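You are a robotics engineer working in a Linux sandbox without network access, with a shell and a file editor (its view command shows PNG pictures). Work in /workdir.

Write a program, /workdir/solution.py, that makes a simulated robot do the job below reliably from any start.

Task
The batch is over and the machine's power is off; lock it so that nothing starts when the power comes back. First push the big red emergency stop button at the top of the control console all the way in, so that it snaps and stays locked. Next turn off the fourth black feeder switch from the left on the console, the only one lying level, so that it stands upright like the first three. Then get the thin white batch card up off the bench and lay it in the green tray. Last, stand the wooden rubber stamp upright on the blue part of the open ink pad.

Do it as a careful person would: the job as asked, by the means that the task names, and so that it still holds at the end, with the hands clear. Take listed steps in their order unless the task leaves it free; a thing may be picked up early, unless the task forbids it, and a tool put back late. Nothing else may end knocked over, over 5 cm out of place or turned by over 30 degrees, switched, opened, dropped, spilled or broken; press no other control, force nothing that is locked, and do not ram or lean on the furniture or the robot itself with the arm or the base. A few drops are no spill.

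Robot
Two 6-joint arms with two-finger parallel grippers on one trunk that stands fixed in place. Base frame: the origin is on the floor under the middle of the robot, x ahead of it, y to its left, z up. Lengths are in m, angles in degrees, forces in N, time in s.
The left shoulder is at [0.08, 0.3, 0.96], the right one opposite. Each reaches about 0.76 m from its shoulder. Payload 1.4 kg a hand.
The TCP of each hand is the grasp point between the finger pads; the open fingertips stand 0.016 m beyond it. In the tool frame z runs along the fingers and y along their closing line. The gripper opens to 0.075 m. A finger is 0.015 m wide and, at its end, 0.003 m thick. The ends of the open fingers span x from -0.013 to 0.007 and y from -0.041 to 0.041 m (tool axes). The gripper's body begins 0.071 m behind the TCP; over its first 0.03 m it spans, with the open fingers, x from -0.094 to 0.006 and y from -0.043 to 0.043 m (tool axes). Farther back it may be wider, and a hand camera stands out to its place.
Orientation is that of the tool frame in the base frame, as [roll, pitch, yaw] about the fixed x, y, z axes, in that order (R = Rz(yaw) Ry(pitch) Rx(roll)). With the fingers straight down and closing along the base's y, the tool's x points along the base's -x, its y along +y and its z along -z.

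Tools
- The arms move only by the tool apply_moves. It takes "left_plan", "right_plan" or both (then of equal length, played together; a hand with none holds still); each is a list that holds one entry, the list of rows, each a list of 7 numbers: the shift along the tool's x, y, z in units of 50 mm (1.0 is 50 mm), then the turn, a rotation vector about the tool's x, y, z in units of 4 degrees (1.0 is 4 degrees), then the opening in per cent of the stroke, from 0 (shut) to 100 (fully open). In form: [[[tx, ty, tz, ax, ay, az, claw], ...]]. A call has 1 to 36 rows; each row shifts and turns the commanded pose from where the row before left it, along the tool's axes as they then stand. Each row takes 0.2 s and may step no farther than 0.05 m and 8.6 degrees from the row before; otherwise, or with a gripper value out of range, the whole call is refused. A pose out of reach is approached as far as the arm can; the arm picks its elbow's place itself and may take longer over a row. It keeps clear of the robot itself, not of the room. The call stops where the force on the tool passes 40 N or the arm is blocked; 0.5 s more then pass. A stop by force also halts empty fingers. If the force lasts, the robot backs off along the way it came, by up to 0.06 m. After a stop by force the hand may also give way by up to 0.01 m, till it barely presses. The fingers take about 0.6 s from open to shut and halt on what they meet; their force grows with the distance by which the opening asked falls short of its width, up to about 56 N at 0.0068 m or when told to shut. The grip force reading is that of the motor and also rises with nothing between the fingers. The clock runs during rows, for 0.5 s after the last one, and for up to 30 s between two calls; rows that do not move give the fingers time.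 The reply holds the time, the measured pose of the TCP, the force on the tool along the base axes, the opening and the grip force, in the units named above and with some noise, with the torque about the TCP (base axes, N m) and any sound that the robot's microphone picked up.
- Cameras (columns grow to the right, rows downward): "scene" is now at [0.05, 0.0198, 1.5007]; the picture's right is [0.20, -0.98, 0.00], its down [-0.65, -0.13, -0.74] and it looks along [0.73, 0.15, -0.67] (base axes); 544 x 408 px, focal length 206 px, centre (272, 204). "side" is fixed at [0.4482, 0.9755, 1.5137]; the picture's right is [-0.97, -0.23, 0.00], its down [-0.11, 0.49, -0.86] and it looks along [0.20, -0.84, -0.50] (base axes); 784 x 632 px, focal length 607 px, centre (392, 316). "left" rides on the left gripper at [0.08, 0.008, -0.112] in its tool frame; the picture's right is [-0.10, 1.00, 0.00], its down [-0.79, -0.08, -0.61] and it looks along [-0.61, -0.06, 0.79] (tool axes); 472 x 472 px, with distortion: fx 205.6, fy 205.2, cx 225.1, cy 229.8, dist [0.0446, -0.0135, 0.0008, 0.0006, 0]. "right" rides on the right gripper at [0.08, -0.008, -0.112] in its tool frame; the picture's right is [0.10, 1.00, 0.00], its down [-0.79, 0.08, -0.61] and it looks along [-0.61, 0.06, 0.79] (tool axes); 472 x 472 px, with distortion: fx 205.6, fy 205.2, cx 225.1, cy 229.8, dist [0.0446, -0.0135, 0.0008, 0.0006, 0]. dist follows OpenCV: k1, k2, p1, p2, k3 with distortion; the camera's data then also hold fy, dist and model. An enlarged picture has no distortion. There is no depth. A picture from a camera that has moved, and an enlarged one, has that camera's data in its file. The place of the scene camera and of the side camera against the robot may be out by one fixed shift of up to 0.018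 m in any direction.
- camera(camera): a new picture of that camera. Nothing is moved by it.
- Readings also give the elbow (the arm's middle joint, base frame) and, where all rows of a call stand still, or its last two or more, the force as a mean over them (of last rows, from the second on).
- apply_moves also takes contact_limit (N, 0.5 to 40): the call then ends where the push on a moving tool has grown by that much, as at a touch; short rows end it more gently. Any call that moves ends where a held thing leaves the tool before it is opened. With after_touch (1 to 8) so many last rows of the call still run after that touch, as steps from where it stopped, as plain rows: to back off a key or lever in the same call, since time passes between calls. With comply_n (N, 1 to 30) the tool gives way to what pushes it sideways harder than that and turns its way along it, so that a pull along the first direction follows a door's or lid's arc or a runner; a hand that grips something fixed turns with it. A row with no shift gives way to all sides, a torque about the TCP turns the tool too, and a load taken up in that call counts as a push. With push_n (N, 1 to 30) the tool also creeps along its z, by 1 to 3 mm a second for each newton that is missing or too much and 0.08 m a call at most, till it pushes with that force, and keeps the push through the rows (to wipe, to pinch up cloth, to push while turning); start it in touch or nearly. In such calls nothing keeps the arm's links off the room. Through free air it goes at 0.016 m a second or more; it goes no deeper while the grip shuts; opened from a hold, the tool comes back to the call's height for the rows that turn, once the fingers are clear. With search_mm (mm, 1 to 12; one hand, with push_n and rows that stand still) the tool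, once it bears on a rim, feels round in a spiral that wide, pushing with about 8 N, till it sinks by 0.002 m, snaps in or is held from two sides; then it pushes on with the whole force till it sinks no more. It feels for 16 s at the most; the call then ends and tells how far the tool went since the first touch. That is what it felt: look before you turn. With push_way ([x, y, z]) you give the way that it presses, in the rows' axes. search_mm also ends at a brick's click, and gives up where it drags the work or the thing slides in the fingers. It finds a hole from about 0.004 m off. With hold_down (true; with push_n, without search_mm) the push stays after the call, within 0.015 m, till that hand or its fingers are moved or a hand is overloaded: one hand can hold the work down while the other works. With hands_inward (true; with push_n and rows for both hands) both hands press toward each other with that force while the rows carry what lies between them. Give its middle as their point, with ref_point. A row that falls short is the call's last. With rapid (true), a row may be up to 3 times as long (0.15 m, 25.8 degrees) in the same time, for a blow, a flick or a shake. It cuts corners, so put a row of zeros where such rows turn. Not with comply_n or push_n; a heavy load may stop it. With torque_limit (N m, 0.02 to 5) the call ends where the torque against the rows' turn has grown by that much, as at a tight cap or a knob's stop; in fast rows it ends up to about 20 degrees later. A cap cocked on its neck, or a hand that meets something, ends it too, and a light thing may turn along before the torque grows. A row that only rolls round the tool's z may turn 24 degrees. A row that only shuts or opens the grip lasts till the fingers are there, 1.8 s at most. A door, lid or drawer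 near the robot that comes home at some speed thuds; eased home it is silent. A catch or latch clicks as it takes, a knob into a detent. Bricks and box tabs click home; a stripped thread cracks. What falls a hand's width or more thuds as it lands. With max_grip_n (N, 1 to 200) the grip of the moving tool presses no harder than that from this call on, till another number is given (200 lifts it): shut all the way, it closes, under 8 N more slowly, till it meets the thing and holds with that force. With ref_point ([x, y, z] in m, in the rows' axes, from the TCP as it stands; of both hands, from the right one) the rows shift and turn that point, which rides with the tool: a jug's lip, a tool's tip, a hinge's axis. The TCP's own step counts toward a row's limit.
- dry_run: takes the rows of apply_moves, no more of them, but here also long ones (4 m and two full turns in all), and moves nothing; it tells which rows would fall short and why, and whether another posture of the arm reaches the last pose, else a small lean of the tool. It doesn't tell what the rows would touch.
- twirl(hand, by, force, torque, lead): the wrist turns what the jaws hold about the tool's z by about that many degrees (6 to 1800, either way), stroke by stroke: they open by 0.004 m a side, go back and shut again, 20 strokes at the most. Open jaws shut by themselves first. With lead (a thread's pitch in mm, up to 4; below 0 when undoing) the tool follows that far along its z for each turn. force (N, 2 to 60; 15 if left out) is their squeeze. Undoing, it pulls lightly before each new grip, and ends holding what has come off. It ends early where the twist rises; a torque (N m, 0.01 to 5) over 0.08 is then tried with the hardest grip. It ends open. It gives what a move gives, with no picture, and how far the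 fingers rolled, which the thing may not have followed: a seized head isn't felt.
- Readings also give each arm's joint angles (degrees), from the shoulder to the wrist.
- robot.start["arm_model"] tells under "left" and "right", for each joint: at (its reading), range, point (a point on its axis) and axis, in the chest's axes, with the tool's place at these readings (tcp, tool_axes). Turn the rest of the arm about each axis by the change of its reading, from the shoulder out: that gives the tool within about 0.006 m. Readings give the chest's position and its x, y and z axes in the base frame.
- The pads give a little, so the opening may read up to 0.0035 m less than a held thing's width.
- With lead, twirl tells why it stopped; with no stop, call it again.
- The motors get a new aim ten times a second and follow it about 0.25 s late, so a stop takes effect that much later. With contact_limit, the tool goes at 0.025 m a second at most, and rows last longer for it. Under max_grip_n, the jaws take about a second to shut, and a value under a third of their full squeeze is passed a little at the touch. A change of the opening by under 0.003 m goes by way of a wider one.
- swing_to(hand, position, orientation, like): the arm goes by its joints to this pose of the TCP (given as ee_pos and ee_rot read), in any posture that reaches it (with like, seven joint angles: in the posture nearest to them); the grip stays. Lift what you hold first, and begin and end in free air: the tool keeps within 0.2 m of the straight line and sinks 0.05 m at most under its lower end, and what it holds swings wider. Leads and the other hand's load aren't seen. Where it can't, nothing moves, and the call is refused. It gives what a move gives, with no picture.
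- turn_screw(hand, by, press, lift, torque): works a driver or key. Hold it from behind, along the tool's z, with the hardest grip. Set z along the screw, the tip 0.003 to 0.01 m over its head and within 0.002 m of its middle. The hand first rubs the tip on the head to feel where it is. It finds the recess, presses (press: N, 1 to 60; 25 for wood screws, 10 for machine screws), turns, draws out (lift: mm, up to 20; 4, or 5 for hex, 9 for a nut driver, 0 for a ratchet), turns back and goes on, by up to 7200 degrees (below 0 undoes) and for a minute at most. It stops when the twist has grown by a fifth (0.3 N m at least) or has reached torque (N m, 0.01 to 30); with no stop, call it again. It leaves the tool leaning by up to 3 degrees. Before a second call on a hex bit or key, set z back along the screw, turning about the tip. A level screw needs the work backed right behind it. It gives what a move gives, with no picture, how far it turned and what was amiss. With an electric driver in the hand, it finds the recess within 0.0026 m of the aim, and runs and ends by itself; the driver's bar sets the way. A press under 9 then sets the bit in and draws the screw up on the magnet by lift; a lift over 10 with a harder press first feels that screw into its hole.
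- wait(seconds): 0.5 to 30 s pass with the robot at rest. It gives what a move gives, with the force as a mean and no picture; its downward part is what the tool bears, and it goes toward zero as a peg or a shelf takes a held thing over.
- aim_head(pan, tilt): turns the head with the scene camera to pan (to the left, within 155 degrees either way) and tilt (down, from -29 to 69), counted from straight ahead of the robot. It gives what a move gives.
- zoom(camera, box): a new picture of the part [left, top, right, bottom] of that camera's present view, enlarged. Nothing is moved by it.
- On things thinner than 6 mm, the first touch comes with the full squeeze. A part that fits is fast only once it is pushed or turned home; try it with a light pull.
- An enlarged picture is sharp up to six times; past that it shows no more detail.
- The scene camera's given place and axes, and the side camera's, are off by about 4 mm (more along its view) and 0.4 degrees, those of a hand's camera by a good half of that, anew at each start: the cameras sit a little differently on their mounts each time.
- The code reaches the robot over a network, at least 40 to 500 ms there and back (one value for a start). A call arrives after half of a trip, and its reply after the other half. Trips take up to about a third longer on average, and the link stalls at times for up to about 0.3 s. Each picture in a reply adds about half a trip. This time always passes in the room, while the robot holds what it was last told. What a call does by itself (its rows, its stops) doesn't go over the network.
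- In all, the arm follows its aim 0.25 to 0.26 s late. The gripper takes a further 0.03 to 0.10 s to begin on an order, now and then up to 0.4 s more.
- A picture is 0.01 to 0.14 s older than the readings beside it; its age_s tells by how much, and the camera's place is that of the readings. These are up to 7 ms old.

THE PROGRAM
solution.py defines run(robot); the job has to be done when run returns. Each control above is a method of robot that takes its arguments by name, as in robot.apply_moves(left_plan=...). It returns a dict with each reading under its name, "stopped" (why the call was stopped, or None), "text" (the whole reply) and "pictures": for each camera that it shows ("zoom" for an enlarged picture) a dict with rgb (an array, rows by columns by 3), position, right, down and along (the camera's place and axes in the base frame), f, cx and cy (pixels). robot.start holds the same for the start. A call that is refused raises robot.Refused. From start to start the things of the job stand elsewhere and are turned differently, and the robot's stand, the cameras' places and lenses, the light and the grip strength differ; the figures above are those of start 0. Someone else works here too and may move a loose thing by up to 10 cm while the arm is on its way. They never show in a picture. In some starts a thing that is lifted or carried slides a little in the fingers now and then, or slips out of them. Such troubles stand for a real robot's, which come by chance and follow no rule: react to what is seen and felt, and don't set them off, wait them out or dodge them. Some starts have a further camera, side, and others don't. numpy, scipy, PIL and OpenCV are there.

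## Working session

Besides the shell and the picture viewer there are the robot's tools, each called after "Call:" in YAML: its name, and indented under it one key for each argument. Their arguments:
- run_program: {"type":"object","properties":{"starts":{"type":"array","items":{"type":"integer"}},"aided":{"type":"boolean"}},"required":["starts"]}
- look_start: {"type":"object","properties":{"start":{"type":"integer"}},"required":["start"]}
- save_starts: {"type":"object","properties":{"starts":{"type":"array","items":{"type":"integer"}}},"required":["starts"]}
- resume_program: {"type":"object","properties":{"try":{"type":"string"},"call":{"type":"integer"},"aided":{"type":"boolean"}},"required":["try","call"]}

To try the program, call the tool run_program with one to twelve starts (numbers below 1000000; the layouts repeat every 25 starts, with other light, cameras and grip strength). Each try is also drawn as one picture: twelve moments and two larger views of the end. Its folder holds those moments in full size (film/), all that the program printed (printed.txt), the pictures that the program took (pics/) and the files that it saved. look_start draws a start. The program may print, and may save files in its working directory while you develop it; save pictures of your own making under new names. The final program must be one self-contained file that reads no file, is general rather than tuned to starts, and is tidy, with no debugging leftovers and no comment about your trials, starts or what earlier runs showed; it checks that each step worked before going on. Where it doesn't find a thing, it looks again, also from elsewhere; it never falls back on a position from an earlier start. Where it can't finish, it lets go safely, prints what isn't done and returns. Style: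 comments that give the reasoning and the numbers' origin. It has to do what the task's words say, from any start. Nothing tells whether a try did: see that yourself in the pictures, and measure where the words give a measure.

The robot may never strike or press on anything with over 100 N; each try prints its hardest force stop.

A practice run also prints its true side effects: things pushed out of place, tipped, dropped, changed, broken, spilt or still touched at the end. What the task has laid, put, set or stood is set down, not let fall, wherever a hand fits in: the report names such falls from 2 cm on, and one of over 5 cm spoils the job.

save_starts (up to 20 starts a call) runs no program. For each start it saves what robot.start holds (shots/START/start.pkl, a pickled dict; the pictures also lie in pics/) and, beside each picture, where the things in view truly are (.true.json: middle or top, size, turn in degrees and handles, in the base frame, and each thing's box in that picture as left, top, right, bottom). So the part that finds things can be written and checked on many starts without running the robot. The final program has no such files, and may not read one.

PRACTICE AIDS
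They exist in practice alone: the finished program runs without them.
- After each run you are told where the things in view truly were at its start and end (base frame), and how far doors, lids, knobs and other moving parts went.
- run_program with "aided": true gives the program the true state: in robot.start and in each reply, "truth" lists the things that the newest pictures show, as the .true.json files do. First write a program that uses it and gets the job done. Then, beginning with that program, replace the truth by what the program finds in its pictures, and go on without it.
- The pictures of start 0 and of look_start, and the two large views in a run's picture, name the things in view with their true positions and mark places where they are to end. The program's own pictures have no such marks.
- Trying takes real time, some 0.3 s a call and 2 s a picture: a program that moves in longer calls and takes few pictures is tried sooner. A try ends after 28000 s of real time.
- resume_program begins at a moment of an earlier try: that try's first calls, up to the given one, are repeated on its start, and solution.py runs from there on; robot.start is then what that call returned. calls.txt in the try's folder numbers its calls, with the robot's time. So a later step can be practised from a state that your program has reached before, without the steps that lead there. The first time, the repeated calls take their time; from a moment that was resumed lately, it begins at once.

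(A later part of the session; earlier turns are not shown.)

```bash
cd /workdir && ls runs | tail -5 && wc -l src/*.py && cat src/a_geometry.py src/b_vision.py src/c_things.py
```

```text
017_start8
018_start0
018_start2
018_start4
019_start4
  143 src/a_geometry.py
  199 src/b_vision.py
  199 src/c_things.py
  307 src/d_arm.py
  442 src/e_room.py
  103 src/f_console.py
  316 src/g_card.py
  105 src/h_stamp.py
   40 src/z_run.py
 1854 total
"""Lock the console, lay the batch card in the tray and stand the stamp on the ink pad.

The head camera finds the console, which is fixed to the bench and so gives the bench's
height, level and front edge; then it finds the loose things. The arms lie up to 25 mm and
5 degrees from where they are read, mostly as steady offsets of the joints, so every look
through a hand camera also updates an estimate of these offsets. Each step is checked in a
new picture and tried again if it did not work.

Lengths are in m and angles in degrees. Sizes of things were measured in enlarged pictures.
"""
import itertools

import cv2
import numpy as np
from scipy import ndimage
from scipy.sparse.csgraph import dijkstra
from scipy.spatial.transform import Rotation

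UP = np.array([0.0, 0.0, 1.0])


class Trouble(Exception):
    """An attempt went wrong; the step may be tried again."""


# ---------------------------------------------------------------------------- geometry

def turn_about(axis, degrees):
    """Rotation matrix about axis 0, 1 or 2; a stack of them for an array of angles."""
    angle = np.radians(degrees)
    i, j = (axis + 1) % 3, (axis + 2) % 3
    m = np.zeros(np.shape(angle) + (3, 3))
    m[..., axis, axis] = 1
    m[..., i, i] = m[..., j, j] = np.cos(angle)
    m[..., j, i] = np.sin(angle)
    m[..., i, j] = -np.sin(angle)
    return m


def rx(degrees):
    return turn_about(0, degrees)


def ry(degrees):
    return turn_about(1, degrees)


def rz(degrees):
    return turn_about(2, degrees)


def wrap(degrees, period=360.0):
    return (degrees + period / 2) % period - period / 2


def heading(vector):
    x, y = np.moveaxis(vector, -1, 0)[:2]
    return np.degrees(np.arctan2(y, x))


def apply(matrices, vectors):
    return (matrices @ np.asarray(vectors, float)[..., None])[..., 0]


def combinations(*values):
    """One array for each argument; together they run through all combinations."""
    return [grid.ravel() for grid in np.meshgrid(*values, indexing="ij")]


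def box(xs, ys, zs):
    return np.array(list(itertools.product(xs, ys, zs)), float)


BALL = np.array([d / np.linalg.norm(d) for d in box(*[(-1, 0, 1)] * 3) if d.any()])


def padded(points, margin):
    return (points[:, None] + margin * BALL).reshape(-1, 3)


class Pose:
    """A frame with origin p and axes R (columns), or a stack of such frames.

    Calling it maps local points outward.
    """

    def __init__(self, p=np.zeros(3), R=np.eye(3)):
        stack = np.broadcast_shapes(np.shape(p)[:-1], np.shape(R)[:-2])
        self.p = np.broadcast_to(np.asarray(p, float), stack + (3,))
        self.R = np.broadcast_to(np.asarray(R, float), stack + (3, 3))

    def __call__(self, local):
        origin = self.p[..., None, :] if np.ndim(local) > 1 else self.p
        return origin + np.asarray(local, float) @ np.swapaxes(self.R, -1, -2)

    def __getitem__(self, index):
        return Pose(self.p[index], self.R[index])

    def __mul__(self, other):
        return Pose(self.p + apply(self.R, other.p), self.R @ other.R)

    def inverse(self):
        back = np.swapaxes(self.R, -1, -2)
        return Pose(-apply(back, self.p), back)

    def local(self, points):
        return (np.asarray(points, float) - self.p) @ self.R

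    def shifted(self, by):
        return Pose(self.p + by, self.R)

    def nudged(self, step):
        """Moved by a shift and a rotation vector (radians), both along the outer axes."""
        return Pose(self.p + step[:3], Rotation.from_rotvec(step[3:]).as_matrix() @ self.R)

    def minus(self, start):
        """The step that nudges start onto this pose."""
        turn = Rotation.from_matrix(self.R @ start.R.T).as_rotvec()
        return np.concatenate([self.p - start.p, turn])

    def gap(self, other):
        """Distance and angle to another pose."""
        step = self.minus(other)
        return np.linalg.norm(step[:3]), np.degrees(np.linalg.norm(step[3:]))

    @property
    def yaw(self):
        return heading(self.R[..., 0])


def between(start, end, step, turn):
    """Poses along the straight way from start to end, at most step and turn apart."""
    distance, angle = end.gap(start)
    count = int(max(1, np.ceil(distance / step), np.ceil(angle / turn)))
    whole = end.minus(start)
    return [start.nudged(whole * k / count) for k in range(1, count + 1)]


def spread(shift, turn):
    """Six standard deviations from those of a shift (m) and a turn (degrees)."""
    return np.concatenate([np.broadcast_to(shift, 3), np.radians(np.broadcast_to(turn, 3))])


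# ---------------------------------------------------------------------------- pictures

# For each colour: how far it leads the other channels, and that lead (as a part of the
# brightness) on grey surroundings and at the least on the thing itself.
COLOURS = {
    "red": (lambda r, g, b: r - 1.25 * np.maximum(g, b), 0.0, 0.45),
    "yellow": (lambda r, g, b: np.minimum(r, g) - b - np.abs(r - g), 0.05, 0.4),
    "orange": (lambda r, g, b: r - b, 0.1, 0.65),
    "wood": (lambda r, g, b: r - b, 0.08, 0.42),
    "green": (lambda r, g, b: g - np.maximum(r, b), 0.06, 0.36),
    "blue": (lambda r, g, b: b - np.maximum(r, g), 0.06, 0.36),
}


class View:
    """A picture with its camera; hidden marks the pixels that the robot itself covers."""

    def __init__(self, picture):
        self.rgb = np.asarray(picture["rgb"])
        self.height, self.width = self.rgb.shape[:2]
        axes = np.array([picture[k] for k in ("right", "down", "along")], float).T
        self.pose = Pose(picture["position"], Rotation.from_matrix(axes).as_matrix())
        self.f = np.array([picture["f"], picture.get("fy", picture["f"])], float)
        self.centre = np.array([picture["cx"], picture["cy"]], float) - 0.5
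        self.dist = np.asarray(picture.get("dist", np.zeros(5)), float)
        self.hidden = np.zeros((self.height, self.width), bool)
        self.maps = {}

    def distort(self, xy):
        k1, k2, p1, p2, k3 = self.dist
        x, y = xy[..., 0], xy[..., 1]
        r2 = np.minimum(x * x + y * y, 3.0)  # the polynomial folds back beyond the corners
        k = 1 + r2 * (k1 + r2 * (k2 + r2 * k3))
        return np.stack([x * k + 2 * p1 * x * y + p2 * (r2 + 2 * x * x),
                         y * k + 2 * p2 * x * y + p1 * (r2 + 2 * y * y)], -1)

    def project(self, points):
        c = self.pose.local(points)
        xy = np.clip(c[..., :2] / np.maximum(c[..., 2:], 1e-4), -8, 8)
        return self.distort(xy) * self.f + self.centre

    def ray(self, pixels):
        xy = seen = (np.asarray(pixels, float) - self.centre) / self.f
        for _ in range(6):
            xy = xy + seen - self.distort(xy)
        return np.concatenate([xy, np.ones_like(xy[..., :1])], -1) @ self.pose.R.T

    def shows(self, pixels):
        u, v = np.round(np.moveaxis(pixels, -1, 0)).astype(int)
        inside = (u >= 0) & (v >= 0) & (u < self.width) & (v < self.height)
        return inside & ~self.hidden[np.clip(v, 0, self.height - 1), np.clip(u, 0, self.width - 1)]

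    def covered(self, points):
        """The pixels that a convex body covers."""
        mask = np.zeros(self.hidden.shape, np.uint8)
        if self.pose.local(points)[:, 2].max() > 0:
            hull = cv2.convexHull(np.round(self.project(points)).astype(np.int32))
            cv2.fillConvexPoly(mask, hull, 1)
        return mask > 0

    def hide(self, points):
        self.hidden |= self.covered(points)

    def balanced(self):
        """The picture scaled so that the grey bench and panel are (1, 1, 1) in any light."""
        if "balanced" not in self.maps:
            image = cv2.GaussianBlur(self.rgb.astype(np.float32) / 255, (0, 0), 0.7)
            top, low = image.max(2), image.min(2)
            grey = (top - low < 0.25 * top) & (top > 0.2) & ~self.hidden
            tint = np.median(image[grey], 0) if grey.sum() > 500 else np.full(3, 0.8)
            self.maps["balanced"] = image / tint.astype(np.float32)
        return self.maps["balanced"]

    def share(self, colour):
        """A map that is about 1 higher on that colour than beside it."""
        if colour not in self.maps:
            image = self.balanced()
            top = image.max(2)
            if colour == "pale":  # the card is only 5 to 20 % brighter than the bench
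                level = 4 * np.log(image.mean(2) + 0.06)
            elif colour == "paper":  # inside the tray, whatever is not green
                level = 1 - np.minimum(self.share("green"), 1)
            elif colour == "ink":
                level = -2 * image.mean(2)
            elif colour == "dark":
                level = np.clip((0.85 - top) / 0.45, 0, 1.5)
            else:
                lead, none, full = COLOURS[colour]
                level = lead(*np.moveaxis(image, 2, 0)) / (top + 0.08)
                level = np.clip((level - none) / (full - none), 0, 1.5)
            self.maps[colour] = level.astype(np.float32)
        return self.maps[colour]

    def blobs(self, colour, least):
        """Centres of the patches of a colour that have at least so many pixels."""
        mask = (self.share(colour) > 0.6) & ~self.hidden
        _, _, stats, centres = cv2.connectedComponentsWithStats(mask.astype(np.uint8))
        return centres[1:][stats[1:, cv2.CC_STAT_AREA] >= least]


def sample(image, pixels):
    uv = np.asarray(pixels, np.float32)
    return cv2.remap(image, uv[..., 0], uv[..., 1], cv2.INTER_LINEAR,
                     borderMode=cv2.BORDER_REPLICATE)


def outline(view, pose, parts):
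    """Points every 4 px round a thing's parts: part number, place on the thing, normal.

    A part is (colour, corners of a convex body, layer). Its rim does not count where it
    runs through a part of the same or a higher layer.
    """
    hulls = {}
    for k, (_, points, _) in enumerate(parts):
        if view.pose.local(pose(points))[:, 2].min() > 0.02:
            uv = view.project(pose(points)).astype(np.float32)
            order = cv2.convexHull(uv, returnPoints=False)[:, 0]
            if len(order) > 2:
                order = np.append(order, order[0])
                hulls[k] = points[order], uv[order]
    found = [(np.zeros(0, int), np.zeros((0, 3)), np.zeros((0, 2)))]
    for k, (corners, uv) in hulls.items():
        sides = np.diff(uv.astype(float), axis=0)
        lengths = np.linalg.norm(sides, axis=1)
        ends = np.cumsum(lengths)
        count = int(np.clip(ends[-1] / 4, 10, 80))
        at = (np.arange(count) + 0.5) * ends[-1] / count
        i = np.searchsorted(ends, at)
        back = ((ends[i] - at) / lengths[i])[:, None]
        local = corners[i] * back + corners[i + 1] * (1 - back)
        pixels = view.project(pose(local))
        normals = sides[i, ::-1] * [1, -1] / lengths[i, None]
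        normals *= np.sign(((pixels - uv.mean(0)) * normals).sum(1))[:, None]
        keep = view.shows(pixels)
        for j, (_, other) in hulls.items():
            overlap = (other.max(0) > uv.min(0)).all() and (other.min(0) < uv.max(0)).all()
            if j != k and overlap and parts[j][2] >= parts[k][2]:
                keep &= [cv2.pointPolygonTest(other, tuple(p), True) < -1 for p in pixels]
        found.append((np.full(keep.sum(), k), local[keep], normals[keep]))
    return [np.concatenate(column) for column in zip(*found)]


def find_edges(view, colour, pixels, normals, reach):
    """How far along each normal (px) the colour ends; nan where no such edge is in reach."""
    steps = np.arange(-reach - 2, reach + 2.1, 0.5)
    lines = pixels[:, None] + steps[:, None] * normals[:, None]
    profile = sample(view.share(colour), lines)
    fall = -ndimage.gaussian_filter1d(profile, 2.0, axis=1, order=1, mode="nearest")
    before, inner, after = fall[:, :-2], fall[:, 1:-1], fall[:, 2:]
    # A full step falls by about 0.13 a sample; a fifth of that stands clear of the grain.
    peak = (inner > 0.025) & (inner >= before) & (inner > after)
    peak &= ndimage.minimum_filter1d(view.shows(lines), 9, axis=1)[:, 1:-1]
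    i = np.argmax(peak * np.tanh(inner / 0.12) * np.exp(-0.5 * (steps[1:-1] / reach) ** 2), 1)
    a, b, c = (values[np.arange(len(i)), i] for values in (before, inner, after))
    offset = steps[i + 1] + 0.25 * (a - c) / np.minimum(a - 2 * b + c, -1e-6)
    return np.where(peak.any(1), offset, np.nan)


class Fit:
    """A thing's pose, pulled from a guess onto its edges in a picture.

    agree is the part of the outline in view that found its edge within 1.5 px or 1.2 mm, count
    the number of those points, and information the inverse covariance that they give the pose.
    """

    def __init__(self, view, parts, guess, prior, sigma, reaches=(10, 7, 4, 3, 3)):
        self.view, self.pose = view, guess
        self.agree, self.count, self.information = 0.0, 0, np.zeros((6, 6))
        for reach in reaches:
            self.part, self.local, self.normals = outline(view, self.pose, parts)
            if len(self.part) < 12:
                self.agree, self.count = 0.0, 0
                return
            pixels = view.project(self.pose(self.local))
            colours = np.array([parts[k][0] for k in self.part])
            offset = np.zeros(len(pixels))
            for colour in set(colours):
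                own = colours == colour
                offset[own] = find_edges(view, colour, pixels[own], self.normals[own], reach)
            found = np.isfinite(offset)
            self.target = (pixels * self.normals).sum(1) + np.nan_to_num(offset)
            for tolerance in (reach / 2, reach / 3, reach / 4):
                miss = self.miss(self.pose)
                slope = np.array([self.miss(self.pose.nudged(step)) - miss
                                  for step in 1e-5 * np.eye(6)]).T / 1e-5
                # Neighbouring points share their errors, so each counts as good to 3 px.
                weight = found / (1 + (miss / tolerance) ** 2) / 3.0 ** 2
                self.information = slope.T @ (weight[:, None] * slope)
                pull = slope.T @ (weight * miss) + self.pose.minus(prior) / sigma ** 2
                step = np.linalg.solve(self.information + np.diag(sigma ** -2.0), pull)
                self.pose = self.pose.nudged(-step)
            scale = view.f[0] / np.linalg.norm(self.pose.p - view.pose.p)
            self.close = found & (np.abs(self.miss(self.pose)) < max(1.5, 0.0012 * scale))
            self.agree, self.count = self.close.mean(), self.close.sum()

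    def miss(self, pose):
        return (self.view.project(pose(self.local)) * self.normals).sum(1) - self.target


# ---------------------------------------------------------------------------- the console
# Its frame starts on the panel, on the emergency stop's axis: x in, y left, z up.

BENCH_Z, BENCH_FRONT, BENCH_LEFT = -0.295, -0.488, 0.36
CAP_FACE, CAP_TRAVEL = -0.042, 0.008
PANEL = box((-0.04, 0), (-0.07, 0.35), (-0.29, 0.06))
FEEDERS = [(0.295, -0.16), (0.229, -0.16), (0.163, -0.16), (0.097, -0.16)]  # from the left

# Patches of colour by which the console is first picked out.
MARKS = [("red", (-0.035, 0, 0)), ("yellow", (0, 0, 0)), ("blue", (-0.01, 0.295, -0.09)),
         ("green", (-0.01, 0.229, -0.09)), ("dark", (-0.01, 0.163, -0.09)),
         ("yellow", (-0.01, 0.031, -0.09)), ("dark", (-0.012, 0, -0.16)),
         ("orange", (-0.012, 0.16, -0.243)), ("red", (-0.012, 0.28, -0.243)),
         ("dark", (0, 0.21, 0.01))] + [("dark", (-0.012, y, z)) for y, z in FEEDERS]
MARK_POINTS = np.array([point for _, point in MARKS], float)


def ring(radius, heights):
    """Points round a cylinder about z."""
    a = np.linspace(0, 2 * np.pi, 24, endpoint=False)
    return np.array([(radius * np.cos(t), radius * np.sin(t), z) for z in heights for t in a])


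def knob(y, z, radius, depths):
    return ring(radius, depths)[:, [2, 0, 1]] + [0, y, z]


def cap_part(pressed):
    dome = [knob(0, 0, 0.0203 * np.cos(a), [pressed - 0.033 + 0.0124 * np.sin(a)])
            for a in np.radians([-70, -45, -20, 0, 20, 45])]
    return "red", np.vstack(dome), 1


def switch_parts(place, turn):
    """A feeder switch: a round foot and a bar that stands upright at turn 0."""
    bar = box((-0.024, -0.006), (-0.004, 0.004), (-0.0145, 0.0145)) @ rx(turn).T + [0, *place]
    return [("dark", knob(*place, 0.015, (-0.006, 0)), 0), ("dark", bar, 0)]


def console_parts(pressed, turn):
    parts = [cap_part(pressed), *switch_parts(FEEDERS[3], turn),
             ("dark", box((-0.003, 0), (0.106, 0.3145), (-0.0195, 0.0394)), 0),  # display
             ("yellow", knob(0, 0, 0.0338, [-0.001]), 0),
             ("orange", knob(0.16, -0.243, 0.021, (-0.006, 0)), 0),  # air valve and its bar
             ("orange", box((-0.0246, -0.006), (0.139, 0.181), (-0.247, -0.239)), 0)]
    for colour, y in (("blue", 0.295), ("green", 0.229), ("yellow", 0.031)):
        parts.append((colour, knob(y, -0.09, 0.0114, (-0.011, -0.0025)), 0))
    for place in FEEDERS[:3]:
        parts += switch_parts(place, 0)
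    return parts


def best_by_marks(view, candidates, least):
    """The candidate console whose marks fall on the most patches, and about how many do."""
    blobs = {colour: view.blobs(colour, least) for colour, _ in MARKS}
    best = (0.0, None)
    for pose in candidates:
        pixels = view.project(pose(MARK_POINTS))
        near = 0.012 * view.f[0] / np.linalg.norm(pose(MARK_POINTS) - view.pose.p, axis=1)
        score = sum(np.exp(-0.5 * (np.linalg.norm(blobs[colour] - at, axis=1).min() / r) ** 2)
                    for (colour, _), at, r in zip(MARKS, pixels, near) if len(blobs[colour]))
        if score > best[0]:
            best = (score, pose)
    return best


def consoles_anywhere(view):
    """Upright consoles within an arm's reach or so, with the stop on any red patch."""
    for ray in view.ray(view.blobs("red", 8)):
        for distance in np.arange(0.5, 1.3, 0.025):
            cap = view.pose.p + ray / np.linalg.norm(ray) * distance
            for yaw in heading(ray) + np.arange(-60, 61, 6):
                yield Pose(cap - rz(yaw) @ MARK_POINTS[0], rz(yaw))


def consoles_near(view, pose):
    """The console as a camera would see it that is off by up to 15 degrees and 8 %."""
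    yield pose
    for (colour, _), point in zip(MARKS, pose(MARK_POINTS)):
        to_mark = point - view.pose.p
        for ray in view.ray(view.blobs(colour, 12)):
            swing = Rotation.align_vectors([ray], [to_mark])[0]
            if swing.magnitude() < np.radians(15):
                for roll, farther in itertools.product((-5, 0, 5), (-0.08, 0, 0.08)):
                    spin = Rotation.from_rotvec(ray / np.linalg.norm(ray) * np.radians(roll))
                    turn = (spin * swing).as_matrix()
                    offset = pose.p - view.pose.p + farther * to_mark
                    yield Pose(view.pose.p + turn @ offset, turn @ pose.R)


# ---------------------------------------------------------------------------- loose things
# Their frames start on the bench under their middle (the pad's: under the blue part's),
# with x along the long side.

CARD = np.array([0.0635, 0.038])  # half sizes
TRAY, TRAY_HEIGHT, TRAY_FLOOR = np.array([0.0865, 0.057]), 0.04, 0.003
PAD, PAD_TOP = np.array([0.05, 0.031]), 0.014
BLOCK, KNOB_HEIGHT, KNOB_RADIUS = np.array([0.031, 0.016]), 0.0625, 0.0155


def slab(half, heights):
    return box((-half[0], half[0]), (-half[1], half[1]), heights)


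def stamp_parts():
    block = np.vstack([slab(BLOCK - 0.002, (0.003, 0.018)), slab(BLOCK - [0, 0.002], (0.005, 0.016)),
                       slab(BLOCK - [0.002, 0], (0.005, 0.016))])
    waist = ring(0.007, [0.037])
    ball = [ring(KNOB_RADIUS * np.cos(a), [KNOB_HEIGHT + KNOB_RADIUS * np.sin(a)])
            for a in np.radians([-20, 0, 15, 30, 45, 60, 78])]
    return [("wood", block, 0), ("wood", np.vstack(ball + [waist]), 0),
            ("wood", np.vstack([waist, ring(0.009, [0.018])]), 0)]


PARTS = {
    "card": [("pale", slab(CARD, [0.0005]), 0),
             ("ink", box((-0.044, 0.0115), (0.0155, 0.0272), [0.0005]), 1),  # its two words
             ("ink", box((0.0178, 0.044), (0.0155, 0.0272), [0.0005]), 1)],
    "laid card": [("paper", slab(CARD, [0.0005]), 0)],
    "tray": [("green", slab(TRAY, (0, TRAY_HEIGHT)), 0),
             ("green", slab(TRAY + [0, 0.006], (0.038, TRAY_HEIGHT)), 0)],  # with its lips
    "pad": [("blue", slab(PAD, [PAD_TOP]), 0)],
    "stamp": stamp_parts(),
}
# Cell size of the search, and the farthest that the thing's picture reaches from its foot.
SEARCH = {"card": (0.002, 0.085), "laid card": (0.002, 0.085), "tray": (0.004, 0.17),
          "pad": (0.003, 0.08), "stamp": (0.002, 0.16)}


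def stencil(view, pose, bodies, level, cells, step):
    """What convex bodies cover of a level plane, on a grid round the pose."""
    mask = np.zeros((2 * cells + 1,) * 2, np.uint8)
    for points in bodies:
        rays = pose(points) - view.pose.p
        flat = view.pose.p + rays * ((level - view.pose.p[2]) / np.minimum(rays[:, 2:], -1e-3))
        grid = np.clip((flat - pose.p)[:, :2] / step + cells, -1000, 1000)
        hull = cv2.convexHull(np.round(grid * 16).astype(np.int32))
        cv2.fillConvexPoly(mask, hull, 255, cv2.LINE_AA, 4)
    return mask.astype(np.float32) / 255


def grown(mask, cells):
    return cv2.dilate(mask, cv2.getStructuringElement(cv2.MORPH_ELLIPSE, (2 * cells + 1,) * 2))


def mean_under(image, mask):
    return cv2.matchTemplate(image, mask, cv2.TM_CCORR) / max(mask.sum(), 1)


def search(view, kind, stances, radius, allowed):
    """Slide a thing's shape over the picture laid flat on the bench.

    stances are poses at one place, turned differently. Gives the best score (about 0.7
    for a thing in full view) and its pose, within radius of that place.
    """
    parts, (step, extent), centre = PARTS[kind], SEARCH[kind], stances[0].p
    cells = int(extent / step)
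    ticks = step * np.arange(-cells - int(radius / step), cells + int(radius / step) + 1)
    places = centre + np.stack([*np.meshgrid(ticks, ticks), np.zeros((len(ticks),) * 2)], -1)
    pixels = view.project(places)
    seen = view.shows(pixels).astype(np.float32)
    places = places[cells:-cells, cells:-cells]
    barred = ~allowed(places)
    blur = max(0.1, 0.4 * step * view.f[0] / np.linalg.norm(centre - view.pose.p))

    def flat(image):
        return sample(cv2.GaussianBlur(image, (0, 0), blur), pixels)

    if kind == "card":
        # In bright light the card's rim vanishes, so go by its print on clean paper.
        light = flat(view.balanced().min(2))
        paper = cv2.morphologyEx(light, cv2.MORPH_CLOSE, np.ones((9, 9), np.uint8))
        ink = np.clip((1 - light / (paper + 0.02)) / 0.3, 0, 1) * seen
        bench = np.median(paper[cells:-cells, cells:-cells][~barred]) if (~barred).any() else 1
        unclean = np.maximum(ink, np.clip((0.85 - paper / np.float32(bench)) / 0.2, 0, 1) * seen)
        shade = np.log(paper + 0.02)
    else:
        colour = flat(np.minimum(view.share(parts[0][0]), 1)) * seen
    best = (-1.0, None)
    for stance in stances:
        whole = stencil(view, stance, [p for _, p, _ in parts], centre[2], cells, step)
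        beyond = grown(whole, 3) - whole
        if kind == "card":
            words = stencil(view, stance, [p for _, p, _ in parts[1:]], centre[2], cells, step)
            blank = whole - np.minimum(whole, grown(words, 1))
            rim = mean_under(shade, whole * grown(1 - whole, 3)) - mean_under(shade, beyond)
            inked = mean_under(ink, words)  # letters fill about half of a word; a shadow all
            score = (1.3 * np.minimum(inked, 0.4 + 0.2 * inked) - 2.5 * mean_under(unclean, blank)
                     + np.clip(2 * rim, -0.1, 0.15) - 0.3 * mean_under(1 - seen, whole))
        else:
            score = (mean_under(colour, whole) - mean_under(colour, beyond)
                     + 0.25 * mean_under(1 - seen, whole))
        score[barred] = -1
        i = np.unravel_index(np.argmax(score), score.shape)
        if score[i] > best[0]:
            best = (float(score[i]), Pose(places[i], stance.R))
    return best
```

```bash
cd /workdir && cat src/d_arm.py
```

```text
# ---------------------------------------------------------------------------- the arms
# Link lengths and ranges are those of robot.start["arm_model"], without its dummy joint.

SHOULDER, UPPER_ARM, WRIST_LINK = 0.02, 0.264, 0.074
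FOREARM, HAND = np.array([-0.06, 0.0, 0.245]), np.array([0.044, 0.0, 0.1662])
LOWEST = np.array([-148.0, -88, 2, -88, 2, -118])
HIGHEST = np.array([173.0, 118, 175, 88, 178, 118])
STROKE, FINGERTIP = 0.075, np.array([-0.003, 0.0, 0.016])
# Friction leaves each joint this far behind its command, whichever way it last moved.
FRICTION_LAG = np.array([0.22, 0.65, 0.38, 0.28, 0.3, 0.26])
STIFFNESS = np.radians([80, 80, 80, 20, 15, 10])  # N m a degree
# Folded and swung outward: clear of the bench and out of the head camera's way.
PARKED = np.array([-95.0, -15, 105, 70, 90, 0])
NO_LOAD = np.zeros((0, 4))
# Unknown at first: six joint offsets (degrees), the arm's shift against the head camera's
# world (up to 18 mm) and the hand camera's shift on its mount (about 2 mm).
FIRST_DOUBT = np.diag(np.square([1, 2, 2.5, 3.5, 2.5, 2.5] + [0.008] * 3 + [0.002] * 3))


def hand_balls(width, side):
    """Spheres (x, y, z, radius) round the hand in the tool frame; the fingertips come first."""
    y = width / 2
    pairs = [(-0.003, y + 0.002, 0.008, 0.009), (-0.008, y + 0.004, -0.014, 0.014),
             (-0.012, y + 0.008, -0.04, 0.02), (-0.04, y + 0.006, -0.05, 0.018),
             (-0.014, y + 0.008, -0.066, 0.022), (-0.07, y + 0.004, -0.07, 0.022),
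             (-0.018, 0.025, -0.086, 0.026), (-0.072, 0.025, -0.086, 0.026)]
    motors = [(-0.044, 0, -0.125, 0.036), (-0.044, 0, -0.166, 0.04)]
    camera = [(0.035, 0, -0.118, 0.014), (0.08, -0.008 * side, -0.112, 0.02)]
    return np.array([(x, s * y, z, r) for x, y, z, r in pairs for s in (1, -1)] + motors + camera)


def hand_shells(width):
    """Convex shells round fingers and body, close enough to mask them in the hand's picture."""
    y = width / 2
    finger = np.vstack([box((-0.014, 0.008), (y - 0.002, y + 0.005), [0.018]),
                        box((-0.07, 0.008), (y - 0.002, y + 0.028), (-0.052, -0.071))])
    return [finger, finger * [1, -1, 1], box((-0.094, 0.008), (-0.046, 0.046), (-0.068, -0.092)),
            box((-0.08, -0.005), (-0.032, 0.032), (-0.09, -0.15))]


class Arm:
    """One arm. Its poses and joints are the true ones, as far as its camera has shown them."""

    def __init__(self, robot, name):
        self.robot, self.name = robot, name
        self.side = -1 if name == "left" else 1
        self.base = np.array([0.06, -0.3 * self.side, 0.96])
        self.errors, self.doubt = np.zeros(12), FIRST_DOUBT.copy()
        self.read(robot.start)
        self.checked_at = self.joints
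        self.aim, self.aim_known = self.reading, False  # the commanded pose
        self.droop, self.way = np.zeros(6), np.zeros(6)
        self.opening = self.width
        self.load = NO_LOAD  # spheres round what the hand holds
        self.tried = []  # postures of earlier attempts
        self.way_back = None  # poses and opening with which that can be put back

    # ---- kinematics

    def chain(self, q):
        """Elbow, wrist, wrist link's axes, hand's root, TCP and tool axes for joint angles q."""
        a, b, c, d, e, f = np.moveaxis(np.asarray(q, float), -1, 0)
        plane = rz(self.side * a)
        elbow = self.base + plane[..., 0] * SHOULDER + (plane @ ry(b))[..., 2] * UPPER_ARM
        wrist = elbow + plane @ ry(b + c) @ FOREARM
        link = plane @ ry(b + c + d)
        root = wrist + link[..., 2] * WRIST_LINK
        axes = link @ rx(self.side * (e - 90)) @ rz(self.side * f)
        return elbow, wrist, link, root, root + axes @ HAND, axes

    def forward(self, q):
        return Pose(*self.chain(q)[-2:])

    def backward(self, pose):
        """The joint angles of poses, nan where too far; the elbow only bends one way."""
        root = pose(-HAND) - self.base
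        azimuth = heading(root)
        axes = rz(-azimuth) @ pose.R
        pitch = wrap(np.degrees(np.arctan2(axes[..., 0, 2], axes[..., 2, 2])) - 120) + 120
        swing = -np.degrees(np.arcsin(np.clip(axes[..., 1, 2], -1, 1)))
        roll = heading((rx(-swing) @ ry(-pitch) @ axes)[..., 0])
        wrist = apply(rz(-azimuth), root) - ry(pitch)[..., 2] * WRIST_LINK
        out, up = wrist[..., 0] - SHOULDER, wrist[..., 2]
        lower = np.linalg.norm(FOREARM)
        cosine = (out ** 2 + up ** 2 - UPPER_ARM ** 2 - lower ** 2) / (2 * UPPER_ARM * lower)
        bend = np.arccos(np.where(np.abs(cosine) > 1, np.nan, cosine))
        shoulder = np.degrees(np.arctan2(out, up)
                              - np.arctan2(lower * np.sin(bend), UPPER_ARM + lower * cosine))
        elbow = np.degrees(bend - np.arctan2(FOREARM[0], FOREARM[2]))
        return np.stack([self.side * azimuth, shoulder, elbow, pitch - shoulder - elbow,
                         90 + self.side * swing, self.side * roll], -1)

    def solve(self, pose):
        return self.backward(pose.shifted(-self.errors[6:9]))

    def leeway(self, q):
        """Degrees left to the nearest joint limit; the elbow is straight at 14."""
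        q = np.asarray(q) - self.errors[:6]
        least = np.minimum(np.minimum(q - LOWEST, HIGHEST - q).min(-1), (q[..., 2] - 14) / 2)
        return np.nan_to_num(least, nan=-90.0)

    @property
    def joints(self):
        return self.read_joints + self.errors[:6]

    @property
    def pose(self):
        return self.forward(self.joints).shifted(self.errors[6:9])

    def balls(self, q, width, load):
        """Centres (posture, sphere, xyz) and radii of spheres round hand, load and links."""
        elbow, wrist, link, root, tcp, axes = self.chain(np.atleast_2d(q))
        hand = np.vstack([hand_balls(width, self.side), load])
        links = [(root - 0.062 * link[..., 0], 0.04), (wrist, 0.045), (elbow, 0.05)]
        links += [(wrist + t * (elbow - wrist), 0.036) for t in (0.25, 0.5, 0.75)]
        links += [(self.base + t * (elbow - self.base), 0.04) for t in (0.3, 0.65)]
        centres = np.concatenate([tcp[:, None] + hand[:, :3] @ np.swapaxes(axes, 1, 2),
                                  np.stack([centre for centre, _ in links], 1)], 1)
        return centres + self.errors[6:9], np.append(hand[:, 3], [r for _, r in links])

    # ---- calibration

    def camera_pose(self, mount, errors):
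        tool = self.forward(self.read_joints + errors[:6]).shifted(errors[6:9])
        return tool * mount.shifted(errors[9:])

    def linearise(self, fit, sigma, change=0):
        """Where a fit lies with changed errors, its slope by them, and its covariance."""
        seen, errors = fit.view.pose.inverse() * fit.pose, self.errors + change
        here = self.camera_pose(fit.view.mount, errors) * seen
        slope = np.array([(self.camera_pose(fit.view.mount, errors + step) * seen).minus(here)
                          for step in 1e-5 * np.eye(12)]).T / 1e-5
        noise = np.linalg.inv(fit.information + np.diag(spread(1.0, 60) ** -2.0))
        return here, slope, slope @ self.doubt @ slope.T + noise + np.diag(sigma ** 2)

    def surprise(self, fit, truly, sigma):
        """By how many standard deviations a thing is seen off its place and turn on the bench."""
        flat = [0, 1, 5]
        miss = truly.minus(fit.pose)[flat]
        covariance = self.linearise(fit, sigma)[2][np.ix_(flat, flat)]
        return np.sqrt(miss @ np.linalg.solve(covariance, miss))

    def learn(self, fit, truly, sigma):
        """Kalman update of the errors from a thing seen at fit.pose that is truly elsewhere."""
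        change = np.zeros(12)
        for _ in range(3):
            here, slope, covariance = self.linearise(fit, sigma, change)
            gain = self.doubt @ slope.T @ np.linalg.inv(covariance)
            change = gain @ (truly.minus(here) + slope @ change)
        self.errors = self.errors + change
        self.doubt -= gain @ slope @ self.doubt
        seen = fit.view.pose.inverse() * fit.pose
        fit.view.pose = self.camera_pose(fit.view.mount, self.errors)
        return fit.view.pose * seen

    def view(self, box=None, hide_load=True):
        """A picture of the hand camera, or of a part of it enlarged."""
        # Sag and play change with the posture: by about a degree a joint over a wide move.
        moved = min(np.abs(self.joints - self.checked_at).sum(), 300)
        self.doubt[:6, :6] += np.eye(6) * (0.01 + 0.004 * moved)
        self.checked_at = self.joints
        view = View(picture(self.robot, self.name, box))
        view.mount = self.reading.inverse() * view.pose
        view.pose = self.camera_pose(view.mount, self.errors)
        tool = view.pose * view.mount.inverse()
        for shell in hand_shells(self.width):
            view.hide(tool(shell))
        for ball in self.load if hide_load else ():
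            view.hide(tool(ball[:3] + 1.4 * ball[3] * BALL))
        return view

    # ---- motion

    def read(self, reply):
        self.reply = reply
        axes = Rotation.from_euler("xyz", reply[self.name + "_ee_rot"], degrees=True)
        self.reading = Pose(reply[self.name + "_ee_pos"], axes.as_matrix())
        self.read_joints = np.delete(reply[self.name + "_joint angles"], 2).astype(float)
        finer = self.backward(self.reading)  # the joints are only read to 0.1 degrees
        if np.abs(finer - self.read_joints).max() < 0.3:
            self.read_joints = finer
        self.width = reply[self.name + "_width"]
        self.force = np.array(reply[self.name + "_wrist_force"], float)

    def send(self, aims, **options):
        """Command poses, one a row; gives the reason if the robot stopped on the way."""
        for first in range(0, len(aims), 36):
            rows = []
            for aim in aims[first:first + 36]:
                step = self.aim.inverse() * aim
                turn = Rotation.from_matrix(step.R).as_rotvec(degrees=True)
                rows.append([float(v) for v in (*step.p / 0.05, *turn / 4,
                                                np.clip(100 * self.opening / STROKE, 0, 100))])
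                self.aim = aim
            self.read(self.robot.apply_moves(**{self.name + "_plan": [rows]}, **options))
            fell_short = any("out of reach" in key for key in self.reply)
            if self.reply["stopped"] or fell_short:
                # The robot has moved the command itself, to about where the hand stands.
                self.aim, self.aim_known = self.reading, False
                self.droop, self.way = np.zeros(6), np.zeros(6)
            if self.reply["stopped"]:
                if "left the" in self.reply["stopped"]:
                    self.load = NO_LOAD
                return self.reply["stopped"]
        return None

    def follow(self, path, free=True, **options):
        """Go through joint angles, commanding each joint ahead by its friction and droop."""
        start = last = self.read_joints
        aims, aim = [], self.aim
        for q in np.asarray(path) - self.errors[:6]:
            going = np.abs(q - last) > 0.25  # joints stick and slip by about as much
            self.way, last = np.where(going, np.sign(q - last), self.way), np.where(going, q, last)
            command = np.clip(q + self.droop + self.way * FRICTION_LAG, LOWEST + 1, HIGHEST - 1)
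            aims += between(aim, self.forward(command), 0.045, 8)
            aim = aims[-1]
        stopped = self.send(aims, **options)
        if free and not stopped:
            lag = np.clip(command - self.read_joints - self.way * FRICTION_LAG, -2, 2)
            moved = np.abs(self.read_joints - start) > 0.15
            wanting = (q - self.read_joints) * self.way > 0
            self.droop += 0.7 * (lag - self.droop) * (moved | wanting)
        return stopped

    def line(self, goal, step=0.012, turn=4, start=None, **options):
        """Move straight to a pose, by at most step and turn in each row of 0.2 s."""
        path = [self.solve(pose) for pose in between(start or self.pose, goal, step, turn)]
        if self.leeway(path).min() < 0:
            raise Trouble(f"the {self.name} arm cannot reach along that line")
        return self.follow(path, **options)

    def move(self, goal, **options):
        """A line on which nothing should stop the hand."""
        stopped = self.line(goal, **options)
        if stopped:
            raise Trouble(f"the {self.name} arm was stopped: {stopped}")

    def settle(self, goal):
        """Correct what friction has left of a move."""
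        for _ in range(3):
            distance, angle = goal.gap(self.pose)
            if distance < 0.003 and angle < 1.5:
                return
            self.line(goal)
        self.expect(goal)

    def expect(self, goal):
        if goal.gap(self.pose)[0] > 0.01:
            raise Trouble(f"the {self.name} hand did not get where it was sent")

    def press(self, force, ahead):
        """Lean with the fingertips on a thing, ready to follow if it gives way by so much.

        The joints are springs, so the command winds each up by the torque that it must bear.
        """
        here = self.forward(self.joints)(FINGERTIP)
        levers = [self.forward(self.joints + step)(FINGERTIP) - here for step in 1e-3 * np.eye(6)]
        given = self.solve(self.pose.shifted(ahead))
        wound = (given if self.leeway(given) > 0 else self.joints) + self.droop
        wound += np.array(levers) @ force / np.radians(1e-3) / STIFFNESS
        return self.send(between(self.aim, self.forward(wound - self.errors[:6]), 0.008, 2))

    def grip(self, opening, **options):
        self.opening = opening
        return self.send([self.aim] * 3, **options)

    def release(self, poses, opening):
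        """Let go at the first of the poses and leave by the others."""
        self.grip(opening)
        self.load = NO_LOAD
        for start, end in zip(poses, poses[1:]):
            self.line(end, step=0.004, start=start)

    def renew_aim(self):
        """In free air, make the commanded pose known again by naming it outright."""
        if not self.aim_known:
            aim = self.forward(np.clip(self.read_joints, LOWEST + 1, HIGHEST - 1))
            angles = Rotation.from_matrix(aim.R).as_euler("xyz", degrees=True)
            try:
                self.read(self.robot.swing_to(hand=self.name, position=aim.p.tolist(),
                                              orientation=angles.tolist()))
            except self.robot.Refused:
                return
            self.aim, self.aim_known = aim, True
            self.droop = np.zeros(6)

    def sweep(self, corners, speed=1.0):
        """Move by the joints through the given postures."""
        path = []
        for start, end in zip([self.joints] + corners, corners):
            fine = np.linspace(start, end, 40)
            tcp, axes = self.chain(fine)[-2:]
            turns = Rotation.from_matrix(axes[1:] @ np.swapaxes(axes[:-1], 1, 2)).magnitude()
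            rows = max(np.linalg.norm(np.diff(tcp, axis=0), axis=1).max() / 0.03,
                       np.degrees(turns).max() / 6.5, np.abs(end - start).max() / 39 / 6)
            path += list(np.linspace(start, end, int(39 * rows / speed) + 2)[1:])
        stopped = self.follow(path)
        if stopped:
            raise Trouble(f"the {self.name} arm was stopped on its way: {stopped}")


def picture(robot, camera, box=None):
    if box is None:
        return robot.camera(camera=camera)["pictures"][camera]
    return robot.zoom(camera=camera, box=[int(v) for v in box])["pictures"]["zoom"]
```

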